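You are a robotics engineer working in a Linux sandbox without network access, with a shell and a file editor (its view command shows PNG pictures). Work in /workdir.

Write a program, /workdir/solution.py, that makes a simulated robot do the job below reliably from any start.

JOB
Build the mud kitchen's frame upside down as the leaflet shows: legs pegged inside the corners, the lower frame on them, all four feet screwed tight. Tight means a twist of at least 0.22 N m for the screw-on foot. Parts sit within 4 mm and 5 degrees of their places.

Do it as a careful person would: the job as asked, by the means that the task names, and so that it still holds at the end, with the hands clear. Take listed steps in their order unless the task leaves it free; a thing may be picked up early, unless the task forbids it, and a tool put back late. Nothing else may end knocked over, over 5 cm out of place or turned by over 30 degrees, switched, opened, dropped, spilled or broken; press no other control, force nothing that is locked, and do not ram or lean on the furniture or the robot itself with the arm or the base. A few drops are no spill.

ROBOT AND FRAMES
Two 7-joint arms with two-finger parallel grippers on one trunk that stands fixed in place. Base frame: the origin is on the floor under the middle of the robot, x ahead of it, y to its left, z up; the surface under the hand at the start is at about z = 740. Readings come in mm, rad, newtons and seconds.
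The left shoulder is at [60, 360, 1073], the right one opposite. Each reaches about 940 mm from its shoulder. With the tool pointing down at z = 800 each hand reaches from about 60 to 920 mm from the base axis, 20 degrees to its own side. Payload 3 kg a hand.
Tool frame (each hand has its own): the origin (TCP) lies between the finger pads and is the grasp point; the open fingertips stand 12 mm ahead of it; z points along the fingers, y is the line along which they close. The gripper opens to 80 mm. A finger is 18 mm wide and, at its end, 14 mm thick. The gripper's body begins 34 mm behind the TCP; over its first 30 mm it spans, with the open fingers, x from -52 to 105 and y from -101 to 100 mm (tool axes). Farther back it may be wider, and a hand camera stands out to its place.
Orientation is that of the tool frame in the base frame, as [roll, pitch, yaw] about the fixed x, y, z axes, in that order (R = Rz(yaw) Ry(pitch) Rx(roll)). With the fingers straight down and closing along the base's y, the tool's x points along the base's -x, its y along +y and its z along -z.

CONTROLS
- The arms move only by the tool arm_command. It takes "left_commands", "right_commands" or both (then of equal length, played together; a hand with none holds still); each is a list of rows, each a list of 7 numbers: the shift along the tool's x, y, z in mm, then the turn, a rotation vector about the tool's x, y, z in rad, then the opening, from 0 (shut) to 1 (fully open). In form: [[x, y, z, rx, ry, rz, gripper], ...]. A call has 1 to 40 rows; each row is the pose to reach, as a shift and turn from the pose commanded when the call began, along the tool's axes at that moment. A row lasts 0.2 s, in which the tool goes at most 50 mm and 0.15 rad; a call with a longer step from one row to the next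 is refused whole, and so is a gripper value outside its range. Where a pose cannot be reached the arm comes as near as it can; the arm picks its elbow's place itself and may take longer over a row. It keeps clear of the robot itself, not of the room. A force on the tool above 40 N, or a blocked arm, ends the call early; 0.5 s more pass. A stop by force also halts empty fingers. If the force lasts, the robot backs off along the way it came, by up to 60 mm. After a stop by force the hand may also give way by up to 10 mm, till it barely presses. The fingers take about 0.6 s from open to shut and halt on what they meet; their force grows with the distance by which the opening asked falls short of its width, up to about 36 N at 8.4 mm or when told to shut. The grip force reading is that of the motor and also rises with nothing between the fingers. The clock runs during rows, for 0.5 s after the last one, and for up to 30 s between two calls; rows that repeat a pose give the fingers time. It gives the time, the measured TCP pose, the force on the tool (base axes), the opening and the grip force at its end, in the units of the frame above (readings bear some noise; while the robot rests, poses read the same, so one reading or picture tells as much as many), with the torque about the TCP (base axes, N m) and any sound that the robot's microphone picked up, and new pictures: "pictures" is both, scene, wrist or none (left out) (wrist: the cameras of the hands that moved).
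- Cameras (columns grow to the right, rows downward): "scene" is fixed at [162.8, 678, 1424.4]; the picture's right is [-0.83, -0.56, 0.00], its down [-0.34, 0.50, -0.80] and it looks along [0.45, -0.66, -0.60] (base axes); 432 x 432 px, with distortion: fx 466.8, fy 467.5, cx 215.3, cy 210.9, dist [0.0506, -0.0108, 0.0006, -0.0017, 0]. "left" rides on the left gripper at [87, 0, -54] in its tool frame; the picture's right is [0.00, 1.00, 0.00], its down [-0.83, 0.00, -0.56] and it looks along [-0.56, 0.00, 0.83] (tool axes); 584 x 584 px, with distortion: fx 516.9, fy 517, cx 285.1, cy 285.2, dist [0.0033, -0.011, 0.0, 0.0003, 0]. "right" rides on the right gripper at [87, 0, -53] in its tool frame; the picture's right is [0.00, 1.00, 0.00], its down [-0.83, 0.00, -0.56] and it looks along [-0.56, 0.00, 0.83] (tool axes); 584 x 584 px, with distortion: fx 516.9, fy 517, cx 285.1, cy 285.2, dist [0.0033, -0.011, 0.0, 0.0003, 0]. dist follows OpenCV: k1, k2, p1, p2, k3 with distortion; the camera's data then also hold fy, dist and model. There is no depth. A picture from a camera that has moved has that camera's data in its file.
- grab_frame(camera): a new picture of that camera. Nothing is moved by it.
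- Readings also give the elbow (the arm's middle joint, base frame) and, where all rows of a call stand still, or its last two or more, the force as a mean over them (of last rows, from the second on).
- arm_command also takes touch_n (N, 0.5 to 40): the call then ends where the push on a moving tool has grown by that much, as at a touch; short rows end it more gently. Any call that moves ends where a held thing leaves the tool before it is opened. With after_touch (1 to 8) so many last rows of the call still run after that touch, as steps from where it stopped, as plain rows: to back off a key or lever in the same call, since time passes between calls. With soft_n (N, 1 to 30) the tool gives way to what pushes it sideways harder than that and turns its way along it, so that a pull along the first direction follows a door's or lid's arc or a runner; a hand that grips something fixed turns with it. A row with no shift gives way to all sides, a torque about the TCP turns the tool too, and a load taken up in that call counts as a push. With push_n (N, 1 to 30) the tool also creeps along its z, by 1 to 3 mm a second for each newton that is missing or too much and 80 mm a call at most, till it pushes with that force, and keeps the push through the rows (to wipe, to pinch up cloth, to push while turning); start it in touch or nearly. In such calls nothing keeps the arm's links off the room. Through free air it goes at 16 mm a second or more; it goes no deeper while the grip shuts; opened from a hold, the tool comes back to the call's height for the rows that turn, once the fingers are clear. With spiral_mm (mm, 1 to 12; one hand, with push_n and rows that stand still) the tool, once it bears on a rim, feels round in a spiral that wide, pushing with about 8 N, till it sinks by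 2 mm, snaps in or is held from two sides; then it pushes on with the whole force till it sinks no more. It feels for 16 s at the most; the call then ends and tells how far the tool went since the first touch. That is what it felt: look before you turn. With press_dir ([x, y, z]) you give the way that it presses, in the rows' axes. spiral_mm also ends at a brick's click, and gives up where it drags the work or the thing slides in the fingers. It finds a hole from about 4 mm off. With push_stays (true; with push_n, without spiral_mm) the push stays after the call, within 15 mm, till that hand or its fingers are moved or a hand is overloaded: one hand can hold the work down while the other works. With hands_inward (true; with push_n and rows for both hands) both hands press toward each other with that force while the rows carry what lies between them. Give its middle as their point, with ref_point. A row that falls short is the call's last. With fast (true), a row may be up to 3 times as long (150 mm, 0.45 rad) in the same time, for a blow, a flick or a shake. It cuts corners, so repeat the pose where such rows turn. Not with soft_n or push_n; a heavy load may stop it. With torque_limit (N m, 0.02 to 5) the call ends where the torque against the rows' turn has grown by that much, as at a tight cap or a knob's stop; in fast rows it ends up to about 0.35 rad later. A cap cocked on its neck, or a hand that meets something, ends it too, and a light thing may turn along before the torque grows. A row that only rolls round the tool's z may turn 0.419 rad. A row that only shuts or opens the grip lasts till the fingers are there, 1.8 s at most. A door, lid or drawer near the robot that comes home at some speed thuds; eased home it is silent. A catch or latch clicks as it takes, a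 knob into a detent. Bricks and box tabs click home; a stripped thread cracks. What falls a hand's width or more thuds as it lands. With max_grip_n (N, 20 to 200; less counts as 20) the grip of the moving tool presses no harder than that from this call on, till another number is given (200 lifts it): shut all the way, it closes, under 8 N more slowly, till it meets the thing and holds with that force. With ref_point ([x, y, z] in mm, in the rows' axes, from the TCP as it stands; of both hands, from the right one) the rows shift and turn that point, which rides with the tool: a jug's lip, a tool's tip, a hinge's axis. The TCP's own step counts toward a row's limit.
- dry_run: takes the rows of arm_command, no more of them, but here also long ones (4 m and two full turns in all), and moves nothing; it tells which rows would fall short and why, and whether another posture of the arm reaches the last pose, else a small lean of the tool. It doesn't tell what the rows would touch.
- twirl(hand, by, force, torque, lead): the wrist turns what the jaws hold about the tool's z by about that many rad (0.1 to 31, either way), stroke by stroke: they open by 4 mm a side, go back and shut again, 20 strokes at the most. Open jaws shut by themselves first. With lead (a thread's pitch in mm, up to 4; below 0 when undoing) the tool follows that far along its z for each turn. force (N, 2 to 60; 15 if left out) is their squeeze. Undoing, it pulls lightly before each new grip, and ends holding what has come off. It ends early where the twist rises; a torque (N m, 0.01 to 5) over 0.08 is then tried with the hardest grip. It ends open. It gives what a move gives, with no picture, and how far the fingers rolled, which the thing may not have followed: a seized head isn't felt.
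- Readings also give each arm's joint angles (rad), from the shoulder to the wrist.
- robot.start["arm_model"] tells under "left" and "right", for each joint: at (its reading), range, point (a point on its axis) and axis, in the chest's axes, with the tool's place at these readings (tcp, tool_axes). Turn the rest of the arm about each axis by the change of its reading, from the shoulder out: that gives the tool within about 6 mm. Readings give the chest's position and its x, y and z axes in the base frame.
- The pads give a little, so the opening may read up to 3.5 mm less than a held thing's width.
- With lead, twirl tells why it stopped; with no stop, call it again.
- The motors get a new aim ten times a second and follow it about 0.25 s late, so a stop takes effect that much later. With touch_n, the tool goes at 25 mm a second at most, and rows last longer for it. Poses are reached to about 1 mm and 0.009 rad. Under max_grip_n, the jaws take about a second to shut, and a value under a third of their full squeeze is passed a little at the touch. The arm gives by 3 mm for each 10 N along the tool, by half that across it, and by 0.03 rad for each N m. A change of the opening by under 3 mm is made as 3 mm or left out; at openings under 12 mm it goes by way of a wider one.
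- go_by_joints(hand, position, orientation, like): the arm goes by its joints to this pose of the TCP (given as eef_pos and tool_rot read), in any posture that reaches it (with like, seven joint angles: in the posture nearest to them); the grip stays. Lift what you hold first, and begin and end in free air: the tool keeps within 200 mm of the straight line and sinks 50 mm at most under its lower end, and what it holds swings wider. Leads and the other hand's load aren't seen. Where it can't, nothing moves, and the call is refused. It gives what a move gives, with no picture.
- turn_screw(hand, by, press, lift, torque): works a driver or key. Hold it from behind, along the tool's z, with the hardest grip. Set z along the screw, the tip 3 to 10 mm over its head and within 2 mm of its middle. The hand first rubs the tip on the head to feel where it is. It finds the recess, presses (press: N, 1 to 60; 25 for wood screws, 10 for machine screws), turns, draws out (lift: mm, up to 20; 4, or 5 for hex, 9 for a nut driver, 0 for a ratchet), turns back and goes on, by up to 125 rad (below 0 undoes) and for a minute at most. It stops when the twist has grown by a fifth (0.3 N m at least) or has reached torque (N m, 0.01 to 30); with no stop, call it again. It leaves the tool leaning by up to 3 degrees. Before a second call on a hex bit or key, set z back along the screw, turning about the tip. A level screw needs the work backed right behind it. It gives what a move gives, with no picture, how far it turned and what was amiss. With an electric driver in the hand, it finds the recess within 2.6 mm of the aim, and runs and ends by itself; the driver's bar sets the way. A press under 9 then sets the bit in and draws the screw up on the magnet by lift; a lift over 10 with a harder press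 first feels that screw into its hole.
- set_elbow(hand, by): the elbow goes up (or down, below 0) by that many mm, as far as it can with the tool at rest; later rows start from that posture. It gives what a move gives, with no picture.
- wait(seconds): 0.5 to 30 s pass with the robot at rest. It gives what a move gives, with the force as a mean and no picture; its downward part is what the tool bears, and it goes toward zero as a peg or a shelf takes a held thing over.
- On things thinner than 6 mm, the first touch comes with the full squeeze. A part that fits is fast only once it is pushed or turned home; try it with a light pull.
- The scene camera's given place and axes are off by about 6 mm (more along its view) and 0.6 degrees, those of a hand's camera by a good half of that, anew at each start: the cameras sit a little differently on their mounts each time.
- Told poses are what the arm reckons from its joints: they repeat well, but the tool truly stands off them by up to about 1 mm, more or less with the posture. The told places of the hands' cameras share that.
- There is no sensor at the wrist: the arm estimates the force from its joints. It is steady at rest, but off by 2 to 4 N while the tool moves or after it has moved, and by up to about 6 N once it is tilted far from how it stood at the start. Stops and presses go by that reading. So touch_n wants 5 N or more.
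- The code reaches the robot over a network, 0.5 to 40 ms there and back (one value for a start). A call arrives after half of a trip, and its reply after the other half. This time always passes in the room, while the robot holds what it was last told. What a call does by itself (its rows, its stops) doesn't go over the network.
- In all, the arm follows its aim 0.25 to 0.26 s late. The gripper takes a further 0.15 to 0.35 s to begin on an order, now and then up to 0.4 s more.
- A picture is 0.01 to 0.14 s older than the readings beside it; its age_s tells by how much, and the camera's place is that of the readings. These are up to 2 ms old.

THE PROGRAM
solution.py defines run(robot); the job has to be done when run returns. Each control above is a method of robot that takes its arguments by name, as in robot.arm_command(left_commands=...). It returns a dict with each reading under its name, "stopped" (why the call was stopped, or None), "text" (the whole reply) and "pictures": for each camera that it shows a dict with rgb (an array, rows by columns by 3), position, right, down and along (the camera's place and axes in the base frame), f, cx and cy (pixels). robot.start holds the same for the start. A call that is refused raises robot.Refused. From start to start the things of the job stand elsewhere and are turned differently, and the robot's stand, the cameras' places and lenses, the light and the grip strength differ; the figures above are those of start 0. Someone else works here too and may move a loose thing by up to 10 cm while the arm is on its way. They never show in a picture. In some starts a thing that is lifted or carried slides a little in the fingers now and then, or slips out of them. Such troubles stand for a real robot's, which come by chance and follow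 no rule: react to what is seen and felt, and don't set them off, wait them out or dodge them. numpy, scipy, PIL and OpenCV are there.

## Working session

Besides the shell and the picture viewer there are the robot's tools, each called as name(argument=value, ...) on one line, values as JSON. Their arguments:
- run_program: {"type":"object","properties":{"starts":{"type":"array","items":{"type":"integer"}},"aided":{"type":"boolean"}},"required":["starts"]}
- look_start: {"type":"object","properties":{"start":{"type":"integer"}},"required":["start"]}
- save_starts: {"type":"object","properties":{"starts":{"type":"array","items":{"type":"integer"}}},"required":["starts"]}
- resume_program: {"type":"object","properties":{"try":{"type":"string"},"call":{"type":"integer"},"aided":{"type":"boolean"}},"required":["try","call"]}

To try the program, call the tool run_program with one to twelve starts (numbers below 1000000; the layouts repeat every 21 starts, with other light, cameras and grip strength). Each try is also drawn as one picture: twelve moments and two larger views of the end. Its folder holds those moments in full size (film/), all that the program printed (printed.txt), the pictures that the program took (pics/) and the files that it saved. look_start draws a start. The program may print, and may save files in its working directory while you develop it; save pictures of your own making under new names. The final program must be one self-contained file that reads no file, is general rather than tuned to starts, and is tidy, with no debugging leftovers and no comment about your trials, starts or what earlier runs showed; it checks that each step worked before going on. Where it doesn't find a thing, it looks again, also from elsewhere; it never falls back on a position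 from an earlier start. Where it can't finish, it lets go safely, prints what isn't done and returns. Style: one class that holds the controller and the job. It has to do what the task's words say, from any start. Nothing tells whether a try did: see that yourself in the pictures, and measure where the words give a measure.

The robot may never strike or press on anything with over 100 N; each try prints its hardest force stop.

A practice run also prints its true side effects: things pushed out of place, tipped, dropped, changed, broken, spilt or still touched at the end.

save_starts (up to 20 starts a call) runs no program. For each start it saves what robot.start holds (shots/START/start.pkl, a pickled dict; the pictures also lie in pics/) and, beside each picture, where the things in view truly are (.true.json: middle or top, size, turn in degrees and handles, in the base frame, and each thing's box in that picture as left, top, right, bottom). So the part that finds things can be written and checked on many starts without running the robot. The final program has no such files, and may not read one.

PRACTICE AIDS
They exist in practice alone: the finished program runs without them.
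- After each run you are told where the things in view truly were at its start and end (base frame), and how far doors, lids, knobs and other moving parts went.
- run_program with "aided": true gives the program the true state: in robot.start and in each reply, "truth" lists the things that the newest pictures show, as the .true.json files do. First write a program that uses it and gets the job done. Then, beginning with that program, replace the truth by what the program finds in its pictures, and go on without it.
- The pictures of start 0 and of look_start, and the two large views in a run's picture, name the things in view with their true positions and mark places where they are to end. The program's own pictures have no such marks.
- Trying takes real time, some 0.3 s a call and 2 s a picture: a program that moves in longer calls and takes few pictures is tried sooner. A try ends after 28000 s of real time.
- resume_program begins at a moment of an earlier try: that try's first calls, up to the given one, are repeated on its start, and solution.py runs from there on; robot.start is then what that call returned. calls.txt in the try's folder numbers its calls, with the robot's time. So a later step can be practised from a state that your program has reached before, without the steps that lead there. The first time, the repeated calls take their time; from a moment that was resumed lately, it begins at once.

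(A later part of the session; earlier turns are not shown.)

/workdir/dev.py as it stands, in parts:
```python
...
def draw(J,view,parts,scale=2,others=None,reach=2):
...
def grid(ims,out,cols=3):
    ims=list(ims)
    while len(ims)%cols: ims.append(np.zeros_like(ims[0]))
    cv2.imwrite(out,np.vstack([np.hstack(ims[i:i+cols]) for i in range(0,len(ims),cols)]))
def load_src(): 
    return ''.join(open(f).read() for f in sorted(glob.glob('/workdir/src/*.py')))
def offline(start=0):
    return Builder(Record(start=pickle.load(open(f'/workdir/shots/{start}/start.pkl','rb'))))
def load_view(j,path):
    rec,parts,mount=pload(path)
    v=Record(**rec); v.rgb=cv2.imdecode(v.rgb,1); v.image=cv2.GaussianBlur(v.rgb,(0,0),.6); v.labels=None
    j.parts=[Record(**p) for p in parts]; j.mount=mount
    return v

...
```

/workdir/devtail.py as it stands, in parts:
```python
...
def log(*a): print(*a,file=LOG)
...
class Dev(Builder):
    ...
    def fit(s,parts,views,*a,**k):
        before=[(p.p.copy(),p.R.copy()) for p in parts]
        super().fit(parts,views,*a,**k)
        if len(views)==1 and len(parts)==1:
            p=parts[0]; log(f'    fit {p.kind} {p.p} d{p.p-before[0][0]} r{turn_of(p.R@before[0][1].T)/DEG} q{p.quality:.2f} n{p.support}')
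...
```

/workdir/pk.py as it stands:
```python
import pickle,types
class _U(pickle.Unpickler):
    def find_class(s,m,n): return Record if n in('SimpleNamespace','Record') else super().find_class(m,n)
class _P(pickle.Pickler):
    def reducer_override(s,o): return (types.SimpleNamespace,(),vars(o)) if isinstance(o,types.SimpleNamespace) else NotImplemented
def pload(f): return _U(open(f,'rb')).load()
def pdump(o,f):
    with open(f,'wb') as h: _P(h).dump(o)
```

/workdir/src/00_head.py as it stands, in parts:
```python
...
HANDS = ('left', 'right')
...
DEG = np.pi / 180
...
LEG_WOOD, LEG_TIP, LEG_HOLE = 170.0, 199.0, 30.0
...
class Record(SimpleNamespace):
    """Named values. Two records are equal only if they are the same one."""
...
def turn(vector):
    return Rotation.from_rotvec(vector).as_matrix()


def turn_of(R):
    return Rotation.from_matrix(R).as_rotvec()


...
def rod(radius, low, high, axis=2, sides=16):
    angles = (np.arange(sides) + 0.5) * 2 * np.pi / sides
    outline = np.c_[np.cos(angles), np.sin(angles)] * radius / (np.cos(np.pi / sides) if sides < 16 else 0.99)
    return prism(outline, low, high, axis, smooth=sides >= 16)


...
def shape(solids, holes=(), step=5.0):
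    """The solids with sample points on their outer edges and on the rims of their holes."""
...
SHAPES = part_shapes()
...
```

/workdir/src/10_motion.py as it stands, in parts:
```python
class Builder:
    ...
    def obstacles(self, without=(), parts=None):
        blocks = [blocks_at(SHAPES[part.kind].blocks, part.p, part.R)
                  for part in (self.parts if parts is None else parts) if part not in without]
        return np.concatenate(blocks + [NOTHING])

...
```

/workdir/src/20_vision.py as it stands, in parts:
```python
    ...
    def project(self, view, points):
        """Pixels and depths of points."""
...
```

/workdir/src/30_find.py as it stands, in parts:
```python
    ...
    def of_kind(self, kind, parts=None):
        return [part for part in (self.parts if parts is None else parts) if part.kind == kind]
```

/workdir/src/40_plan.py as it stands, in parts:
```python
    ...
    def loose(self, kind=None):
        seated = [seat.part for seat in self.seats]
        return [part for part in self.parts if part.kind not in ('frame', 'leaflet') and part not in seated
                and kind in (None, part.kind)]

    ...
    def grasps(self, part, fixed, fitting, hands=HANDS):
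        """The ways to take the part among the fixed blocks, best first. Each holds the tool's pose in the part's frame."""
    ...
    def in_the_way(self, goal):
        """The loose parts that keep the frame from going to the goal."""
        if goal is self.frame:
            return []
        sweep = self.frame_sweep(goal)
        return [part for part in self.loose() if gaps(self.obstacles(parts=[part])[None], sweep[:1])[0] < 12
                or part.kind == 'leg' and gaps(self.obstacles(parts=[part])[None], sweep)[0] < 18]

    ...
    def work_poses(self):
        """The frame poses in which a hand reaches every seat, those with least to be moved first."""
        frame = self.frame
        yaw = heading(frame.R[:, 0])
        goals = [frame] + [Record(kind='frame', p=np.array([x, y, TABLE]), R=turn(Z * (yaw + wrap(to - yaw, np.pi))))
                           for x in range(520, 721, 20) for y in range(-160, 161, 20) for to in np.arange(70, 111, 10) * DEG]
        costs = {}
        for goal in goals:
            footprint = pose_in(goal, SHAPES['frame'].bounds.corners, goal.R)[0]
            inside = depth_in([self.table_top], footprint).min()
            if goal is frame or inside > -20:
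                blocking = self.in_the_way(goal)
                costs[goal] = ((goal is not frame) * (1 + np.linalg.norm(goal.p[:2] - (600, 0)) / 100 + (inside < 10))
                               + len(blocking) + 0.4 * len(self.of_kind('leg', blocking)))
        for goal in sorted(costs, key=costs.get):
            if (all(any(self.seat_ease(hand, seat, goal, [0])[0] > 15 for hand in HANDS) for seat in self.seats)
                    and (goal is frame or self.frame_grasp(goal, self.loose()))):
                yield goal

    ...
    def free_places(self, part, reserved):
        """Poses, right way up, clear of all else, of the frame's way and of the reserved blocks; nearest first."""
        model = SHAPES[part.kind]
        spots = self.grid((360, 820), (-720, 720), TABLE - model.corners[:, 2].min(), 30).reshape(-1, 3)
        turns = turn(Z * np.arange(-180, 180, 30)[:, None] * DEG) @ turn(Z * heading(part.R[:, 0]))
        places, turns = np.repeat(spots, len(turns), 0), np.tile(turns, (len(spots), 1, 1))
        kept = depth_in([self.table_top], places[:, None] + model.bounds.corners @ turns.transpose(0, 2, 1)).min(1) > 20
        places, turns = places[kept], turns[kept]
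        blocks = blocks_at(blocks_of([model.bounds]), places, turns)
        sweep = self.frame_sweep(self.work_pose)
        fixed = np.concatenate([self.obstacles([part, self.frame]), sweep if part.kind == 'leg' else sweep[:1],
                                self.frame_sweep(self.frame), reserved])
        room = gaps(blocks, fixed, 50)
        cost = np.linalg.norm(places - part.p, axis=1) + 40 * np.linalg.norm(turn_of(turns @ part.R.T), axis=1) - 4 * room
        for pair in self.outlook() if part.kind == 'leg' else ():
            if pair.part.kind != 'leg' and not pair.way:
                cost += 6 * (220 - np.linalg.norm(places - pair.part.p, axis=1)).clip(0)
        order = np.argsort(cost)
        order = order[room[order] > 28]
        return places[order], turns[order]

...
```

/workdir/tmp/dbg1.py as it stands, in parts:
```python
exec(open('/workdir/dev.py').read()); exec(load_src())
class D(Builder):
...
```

View /workdir/tmp/a.png

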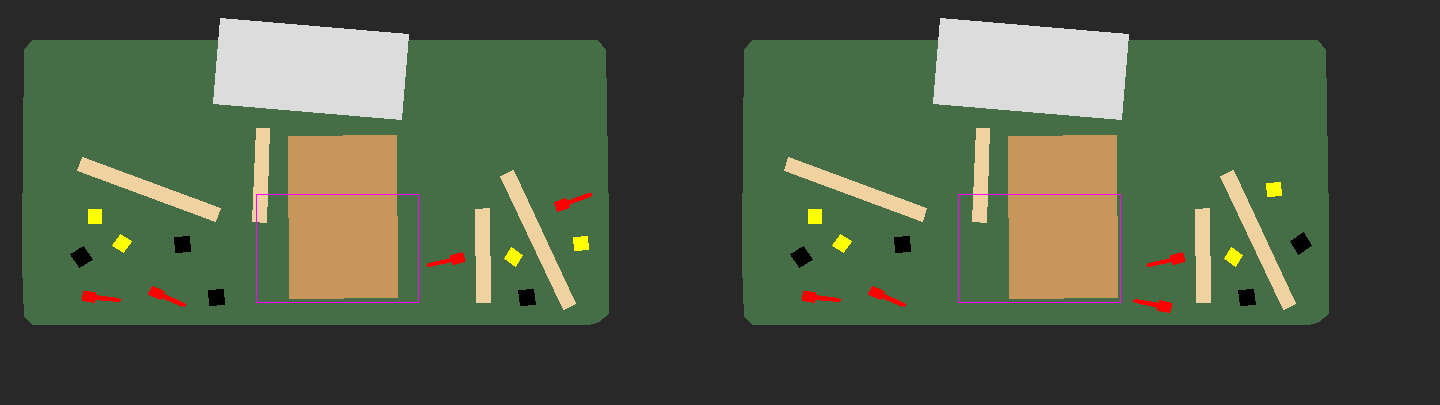

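```bash
cd /workdir; python3 - <<'E'
s=open('src/40_plan.py').read()
s=s.replace('''        costs = {}
        for goal in goals:
''','''        rigid = self.obstacles(self.loose())
        stuck, costs = {part for part in self.loose() if not self.grasps(part, rigid, False)}, {}
        for goal in goals:
''')
s=s.replace('''            if goal is frame or inside > -20:
                blocking = self.in_the_way(goal)
                costs[goal] = ((goal is not frame) * (1 + np.linalg.norm(goal.p[:2] - (600, 0)) / 100 + (inside < 10))
''','''            if (goal is frame or inside > -35) and stuck.isdisjoint(blocking := self.in_the_way(goal)):
                costs[goal] = ((goal is not frame) * (1 + np.linalg.norm(goal.p[:2] - (600, 0)) / 100 + (inside < 10))
''')
s=s.replace("(360, 820), (-720, 720)","(360, 840), (-720, 720)").replace("room[order] > 28","room[order] > 16")
open('src/40_plan.py','w').write(s)
E
export OMP_NUM_THREADS=1 OPENBLAS_NUM_THREADS=1; (python3 kin.py 1 > tmp/o1 2>&1 &  python3 kin.py 13 6 4 9 > tmp/o2 2>&1; wait); cat tmp/o1 tmp/o2
```

```text
1 17,12,52,32, Lleg(69,15>69,48) Lpeg(58,26>57,54) Rfoo/30(52,-11>57,-42) Lfoo/15(64,25>63,36) Lleg(72,28>75,54) Llon/15(94,42>84,45) Rleg(76,-20>63,-39) Rleg(78,-27>81,-48) Rfoo/30(83,-19>72,-54) Lfra/15(75,-1>60,4) Lsho/15(84,17>66,63) Rleg Lleg Lleg Rleg .. Rfoo Rfoo Lfoo Lfoo | 429s 124pics cpu55
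13 10,14,13,14, Lpeg(45,24>54,33) Rleg/15(80,-1>60,-24) Rfoo/15(82,-9>81,-48) Lleg(81,19>81,30) Lfoo/15(82,9>57,45) Lleg Lleg Rleg Rleg .. Rfoo Lfoo Lfoo Rfoo/30(84,-20>81,-27) Rfoo | 391s 104pics cpu35
6 22,23,24,25,24,24,24,5, Lfoo/30(84,37>75,60) Lfoo/15(76,30>63,48) Lfra(65,4>60,8) Lfoo/30(86,4>60,-24) Rleg/30 Lleg/30 Lleg Rleg .. Lfoo Lfoo Rfoo Rfoo | 367s 96pics cpu24
4 7,6,7,8, Rleg/15(80,-12>84,-45) Lsho(70,17>78,36) Rfoo/15(73,-25>69,-45) Rfoo/15(52,11>48,12) Lfra(56,-6>66,4) Rleg/15 Rleg Lleg Lleg .. Rfoo Rfoo Lfoo Lfoo | 379s 100pics cpu24
9 6,7,130,7, Rpeg(50,-26>51,-27) Rfoo(72,-24>72,-33) Lfoo/30(41,-14>57,33) Lfoo/30(40,16>45,42) Lleg(63,25>72,48) Lfoo/30(76,26>66,30) Lleg/15 Rleg Lleg Rleg .. Rfoo Lfoo Lfoo Lfoo | 392s 104pics cpu33
```

```bash
cd /workdir; cat > show.py <<'E'
# show.py RUNDIR n1,n2 [o|f] [x0,y0,x1,y1]   o: overlay, f: overlay only
import sys
exec(open('/workdir/dev.py').read()); exec(load_src())
J=offline(0); ims=[]
run=glob.glob(f'/workdir/runs/0{sys.argv[1]}*')[0]
for n in sys.argv[2].split(','):
    f=min(glob.glob(run+'/v*.pkl'),key=lambda f:abs(int(f[-8:-4])-int(n)))
    v=load_view(J,f)
    im=draw(J,v,J.parts,2) if len(sys.argv)>3 and sys.argv[3]=='o' else cv2.resize(v.rgb[:,:,::-1],None,fx=2,fy=2,interpolation=cv2.INTER_CUBIC)
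    if len(sys.argv)>4:
        x0,y0,x1,y1=[2*int(x) for x in sys.argv[4].split(',')]; im=im[y0:y1,x0:x1]
    im=cv2.resize(im,(520,int(520*im.shape[0]/im.shape[1])),interpolation=cv2.INTER_AREA)
    cv2.putText(im,f[-8:-4],(5,25),0,.8,(0,255,255),2); ims.append(im)
grid(ims,'/workdir/tmp/a.png',min(3,len(ims)))
E
python3 show.py 22_start0 492,495,386 o 130,250,450,584
```

```text
(no output)
```

View /workdir/tmp/a.png

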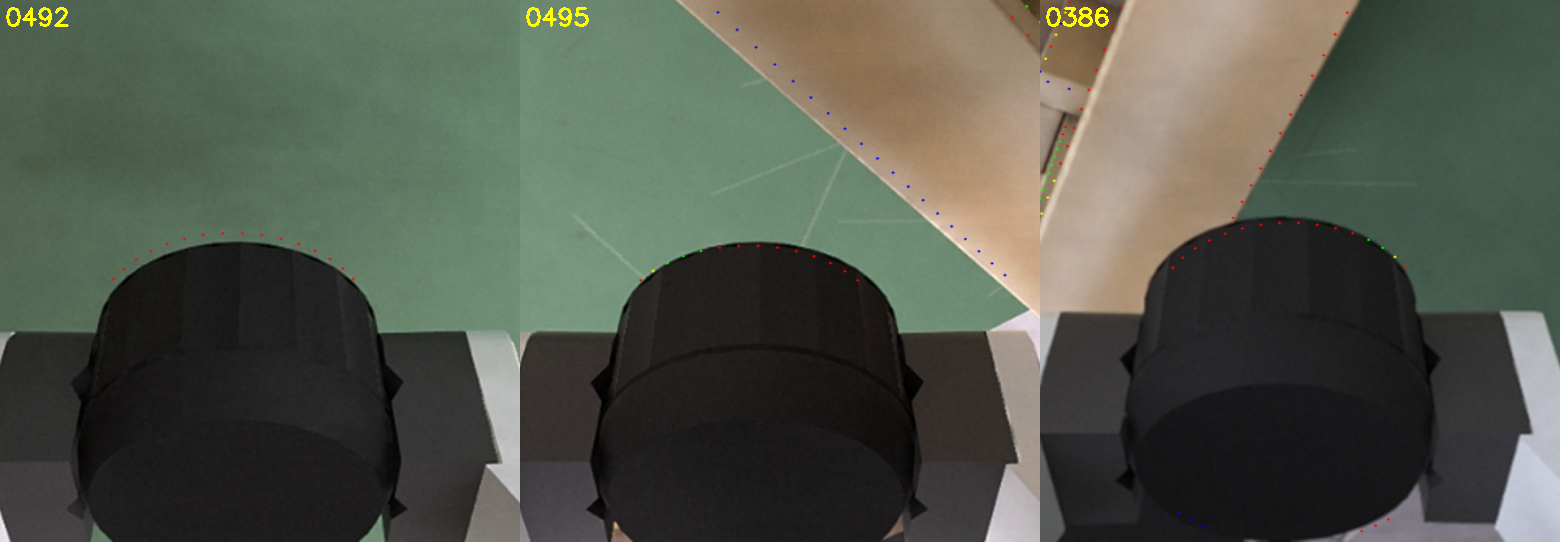

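```bash
cd /workdir; python3 - <<'E'
exec(open('/workdir/dev.py').read()); exec(load_src())
for f in sorted(glob.glob('runs/022_start0/v0[34]*.pkl'))[-22:]:
    rec,parts,mount=pload(f); p,R,w=rec['hands'][rec['hand']]
    print(f[-8:-4],rec['hand'],(rec['told_p']-p)@R,turn_of(R.T@rec['told_R'])/DEG)
E
```

```text
0334 left [ 86.82  -0.51 -53.67] [-26.8  -26.77  87.12]
0339 left [ 86.33  -0.45 -53.51] [-26.74 -26.82  87.13]
0342 right [ 85.31  -0.22 -52.75] [-26.84 -26.81  87.1 ]
0344 right [ 86.04   0.79 -52.43] [-26.84 -26.77  87.11]
0350 right [ 85.67   0.7  -52.76] [-26.89 -26.69  87.03]
0352 right [ 85.83   1.01 -52.69] [-26.81 -26.75  87.05]
0358 right [ 85.66   1.21 -52.77] [-26.78 -26.78  87.06]
0363 right [ 85.99   0.77 -52.8 ] [-26.77 -26.78  87.11]
0366 right [ 86.15   1.08 -52.91] [-26.88 -26.71  87.16]
0370 right [ 85.77   0.88 -52.68] [-26.82 -26.69  87.13]
0375 right [ 85.95   0.85 -52.76] [-26.85 -26.7   87.04]
0377 right [ 85.88   1.41 -52.77] [-26.85 -26.79  87.11]
0383 right [ 86.34   0.93 -52.42] [-26.84 -26.82  87.01]
0386 right [ 87.56  -0.19 -52.86] [-26.76 -26.82  87.01]
0429 right [ 85.62  -0.2  -52.46] [-26.87 -26.75  87.02]
0431 right [ 85.68   0.46 -52.77] [-26.81 -26.8   87.1 ]
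0437 right [ 85.22   0.23 -52.77] [-26.82 -26.69  87.01]
0440 right [ 87.42  -0.45 -52.87] [-26.79 -26.78  86.99]
0483 right [ 85.59   0.87 -52.47] [-26.85 -26.79  87.04]
0486 left [ 86.67  -0.95 -53.52] [-26.86 -26.79  87.07]
0492 left [ 86.5   -0.5  -53.98] [-26.9  -26.77  87.06]
0495 left [ 87.04   0.5  -53.84] [-26.85 -26.88  86.98]
```

```bash
cd /workdir; cat > tmp/t21.py <<'E'
exec(open('/workdir/dev.py').read()); exec(load_src())
for run in sys.argv[1:]:
  recs=[pload(f)[0] for f in sorted(glob.glob(run+'/v*.pkl'))]
  for h in HANDS:
    A=[];b=[];W=[]
    for rec in recs:
        if rec['hand']!=h: continue
        p,R,w=rec['hands'][h]; A.append(np.c_[R,np.eye(3)]); b.append(rec['told_p']-p); W.append(turn_of(R.T@rec['told_R']))
    A=np.vstack(A);b=np.concatenate(b); x=np.linalg.lstsq(A,b,rcond=None)[0]; r=(b-A@x).reshape(-1,3)
    x0=np.linalg.lstsq(A[:,:3],b,rcond=None)[0]; r0=(b-A[:,:3]@x0).reshape(-1,3)
    print(run,h,x,'res',r.std(0),np.abs(r).max(0),'without',r0.std(0),'rot',np.std(W,0)/DEG)
E
python3 tmp/t21.py runs/022_start0 runs/022_start11; python3 - <<'E'
import json,glob
f=sorted(glob.glob('/workdir/runs/022_start0/pics/*.json'))
print(len(f),f[20]); print(open(f[20]).read()[:700])
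E
```

```text
runs/022_start0 left [ 86.6   -0.01 -53.51   0.03  -0.66   0.23] res [0.15 0.17 0.17] [0.34 0.48 0.39] without [0.21 0.24 0.17] rot [0.05 0.05 0.04]
runs/022_start0 right [ 86.56   0.02 -53.58   0.77   0.83  -0.87] res [0.17 0.16 0.15] [0.38 0.44 0.31] without [0.43 0.4  0.19] rot [0.04 0.04 0.04]
runs/022_start11 left [ 86.65   0.04 -53.64  -0.49  -0.41   0.14] res [0.15 0.17 0.14] [0.32 0.43 0.36] without [0.23 0.26 0.14] rot [0.06 0.05 0.04]
runs/022_start11 right [ 86.64   0.   -53.52   1.14  -0.06  -0.85] res [0.17 0.16 0.13] [0.37 0.47 0.39] without [0.33 0.51 0.15] rot [0.04 0.06 0.03]
117 /workdir/runs/022_start0/pics/052_left.json
{"position": [405.5, -200.6, 840.8], "right": [0.3702, 0.929, 0.0058], "down": [0.7692, -0.31, 0.5588], "along": [0.5208, -0.2023, -0.8294], "f": 516.9, "cx": 285.1, "cy": 285.2, "fy": 517.0, "dist": [0.0033, -0.011, 0.0, 0.0003, 0], "model": "radial", "age_s": 0.09}
```

```bash
cd /workdir; python3 - <<'E'
import pickle,numpy as np
from scipy.spatial.transform import Rotation
o=[]
for s in range(20):
    st=pickle.load(open(f'shots/{s}/start.pkl','rb'))
    for h in('left','right'):
        R=Rotation.from_euler('xyz',st[h+'_tool_rot']).as_matrix(); o.append((np.array(st['pictures'][h]['position'])-st[h+'_eef_pos'])@R)
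print(np.mean(o,0),np.std(o,0))
E
python3 show.py 22_start0 495,386,440 o 60,0,500,440
```

```text
[ 8.65818674e+01 -9.19687074e-03 -5.32814658e+01] [0.65992698 0.57916343 0.49710918]
```

View /workdir/tmp/a.png

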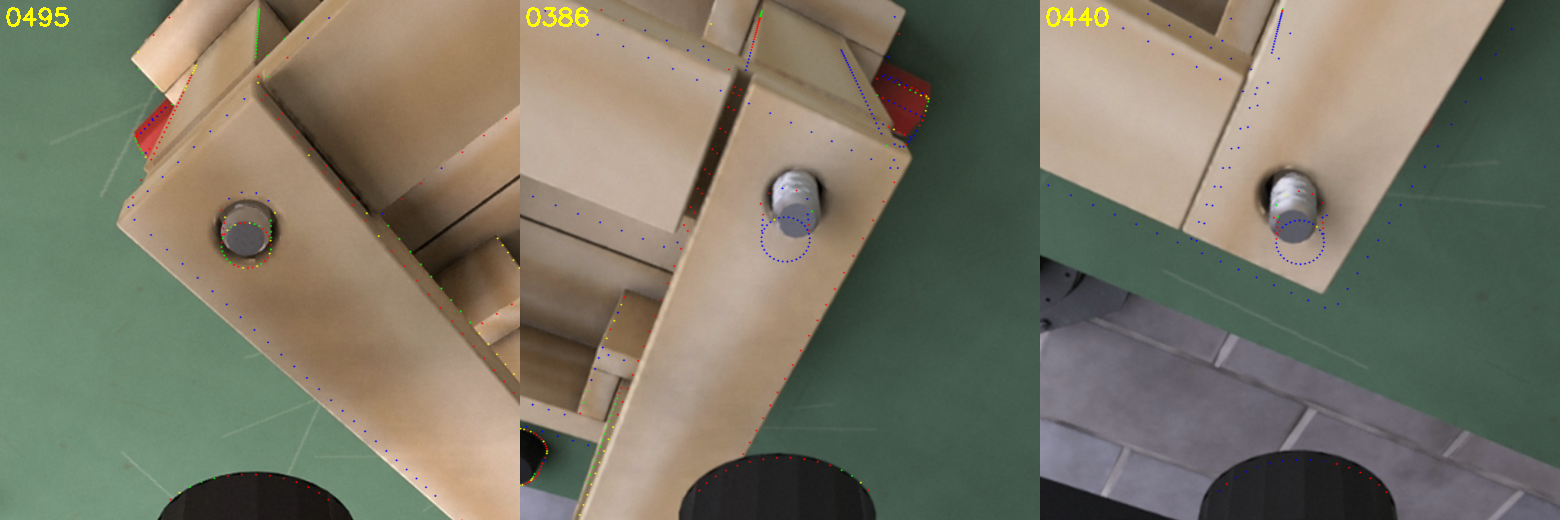

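```bash
cd /workdir; cat > tmp/t22.py <<'E'
exec(open('/workdir/dev.py').read()); exec(load_src())
SHAPES['stud']=shape([rod(3.2,-.5,0)],step=2)
ims=[]
for run in ('runs/022_start0','runs/022_start11'):
    for l in open(run+'/log.txt'):
        if 'check_load<bring<fit_foot' in l:
            n=int(l.split()[0][1:])
            if n in(503,511,519,527,535,541): continue
            j=offline(0); v=load_view(j,f'{run}/v{n:04d}.pkl'); p,R,w=v.hands[v.hand]
            leg=min(j.of_kind('leg'),key=lambda q:np.linalg.norm((q.p-p-R[:,0]*45)[:2])); rail=min(j.of_kind('short rail'),key=lambda q:np.linalg.norm(q.p-leg.p))
            tip=leg.p+LEG_TIP*leg.R[:,2]; h=(tip-rail.p)@rail.R
            j.fit([rail],[v],[[3,3,.05,.001,.001,.01]],(12,8,5,3,2)); t2=rail.p+rail.R@h
            st=Record(kind='stud',p=t2,R=np.eye(3)); j.parts.remove(leg)
            j.fit([st],[v],[[1,1,.05,.001,.001,.001]],(2,1.5,1))
            print(n,'rail',t2-tip,'q%.2f'%rail.quality,'disc',st.p-t2,'q%.2f'%st.quality)
            px=j.project(v,st.p)[0]; im=draw(j,v,[rail,st],3); x,y=(px*3).astype(int); im=np.pad(im,((200,200),(200,200),(0,0)))[y+20:y+380,x+20:x+380]; ims.append(im)
grid(ims,'tmp/a.png',4)
E
python3 tmp/t22.py
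```

```text
386 rail [ 3.14 -0.71  0.  ] q0.68 disc [ 0.63  0.1  -0.  ] q1.00
440 rail [ 2.44  3.63 -0.  ] q1.00 disc [ 0.07 -0.03 -0.  ] q0.63
495 rail [ 1.13  0.32 -0.  ] q0.60 disc [-0.37 -0.75 -0.  ] q1.00
369 rail [ 1.48  2.38 -0.01] q1.00 disc [-0.16 -1.06  0.  ] q1.00
424 rail [-0.82  0.14 -0.02] q0.33 disc [-0.63  0.87  0.  ] q1.00
483 rail [ 0.77 -0.97 -0.01] q0.91 disc [-0.2   0.41  0.  ] q0.93
```

View /workdir/tmp/a.png

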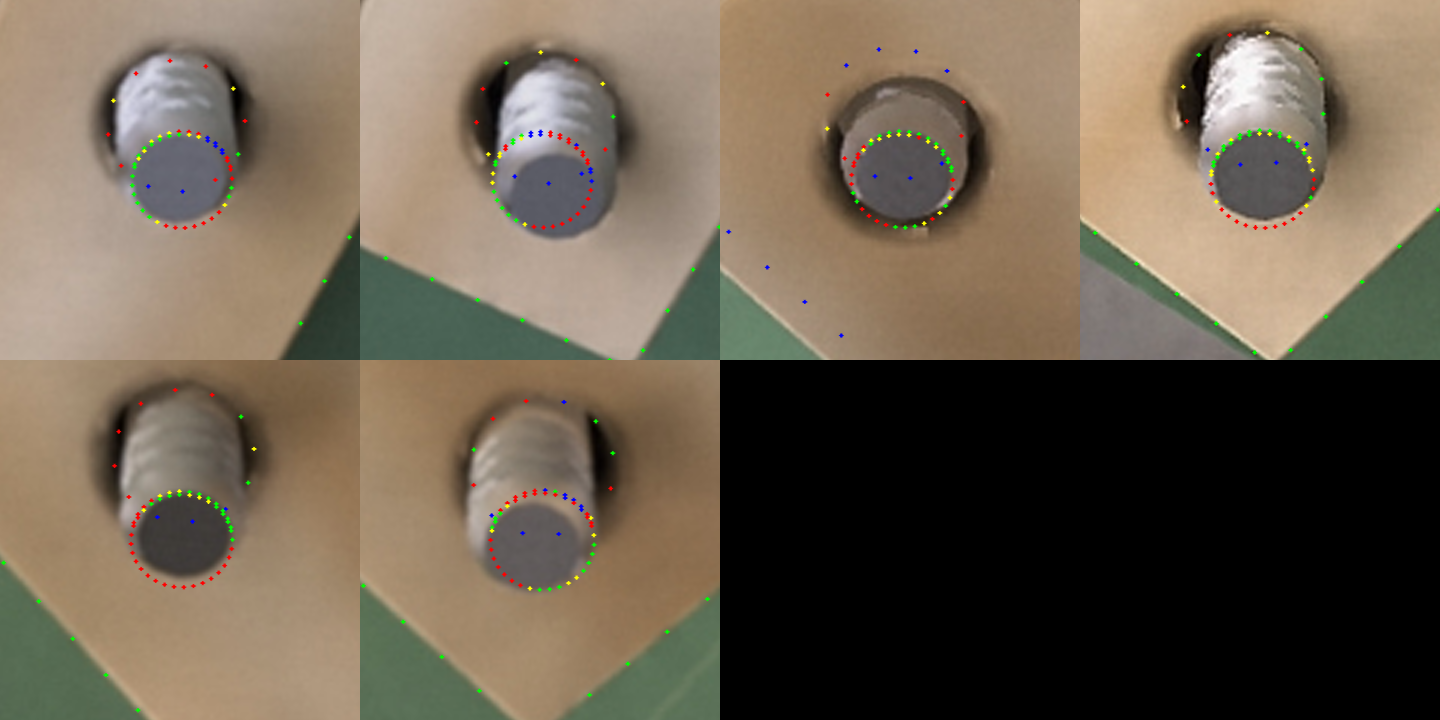

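```bash
cd /workdir; cat > tmp/t22.py <<'E'
exec(open('/workdir/dev.py').read()); exec(load_src())
def stud_tip(self, view, expected):
        places = expected + self.grid((-8, 8), (-8, 8), 0, 0.25).reshape(-1, 3)
        spokes = turn(Z * np.arange(16)[:, None] * np.pi / 8) @ X
        points = places[:, None] + np.concatenate([spokes * radius for radius in (1.2, 2.6, 3.5)])
        colours = cv2.remap(view.image, self.project(view, points)[0].astype(np.float32), None, cv2.INTER_LINEAR)
        contrast = np.linalg.norm(colours - colours[:, :32].mean(1, keepdims=True), axis=2)
        score = np.quantile(contrast[:, 32:], 0.25, axis=1) / (contrast[:, :32].mean(1) + 3)
        far=np.linalg.norm(places-places[score.argmax()],axis=1)>2
        return places[score.argmax()],score.max(),score[far].max()
ims=[]
for run in ('runs/022_start0','runs/022_start11'):
    for l in open(run+'/log.txt'):
        if 'check_load<bring<fit_foot' in l or 'check_load<bring<fit_rail' in l:
            n=int(l.split()[0][1:])
            if n in(511,519,527,535): continue
            j=offline(0); v=load_view(j,f'{run}/v{n:04d}.pkl'); p,R,w=v.hands[v.hand]
            leg=min(j.of_kind('leg'),key=lambda q:np.linalg.norm((q.p-p-R[:,0]*45)[:2]))
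            tip=leg.p+LEG_TIP*leg.R[:,2]; t0=time.time()
            t,sc,s2=stud_tip(j,v,tip); print(n,t-tip,'%.1f %.1f'%(sc,s2),'%.2fs'%(time.time()-t0))
            px=j.project(v,t)[0]; im=cv2.resize(v.rgb[:,:,::-1],None,fx=2,fy=2,interpolation=cv2.INTER_CUBIC)
            for q in j.project(v,t+3*turn(Z*np.arange(12)[:,None]*np.pi/6)@X)[0]: cv2.circle(im,tuple(((q+.5)*2).astype(int)),1,(0,255,0),-1)
            x,y=(px*2).astype(int); ims.append(np.pad(im,((200,200),(200,200),(0,0)))[y+110:y+290,x+110:x+290])
grid(ims,'tmp/a.png',8)
E
python3 tmp/t22.py
```

```text
260 [0.5  0.25 0.  ] 17.1 1.4 0.03s
287 [-0.75 -1.25  0.  ] 13.2 1.3 0.03s
313 [0.25 0.   0.  ] 15.2 2.1 0.04s
352 [ 0.  -1.5  0. ] 6.1 1.5 0.03s
386 [ 3.75 -0.25  0.  ] 6.4 1.9 0.03s
440 [2.   2.25 0.  ] 9.3 2.4 0.03s
495 [ 1. -1.  0.] 5.5 1.4 0.03s
503 [7.25 5.25 0.  ] 3.8 1.9 0.07s
260 [-0.5 -0.5  0. ] 3.7 1.8 0.07s
285 [ 0.5  -0.25  0.  ] 19.6 1.5 0.04s
312 [-0.5  -0.25  0.  ] 7.2 1.6 0.05s
340 [1. 1. 0.] 7.6 1.9 0.03s
369 [1.5 1.5 0. ] 16.1 2.1 0.04s
424 [-1.25  0.5   0.  ] 10.1 2.2 0.03s
483 [0.75 0.25 0.  ] 8.0 1.8 0.03s
541 [-3.25  2.5   0.  ] 1.2 1.1 0.03s
```

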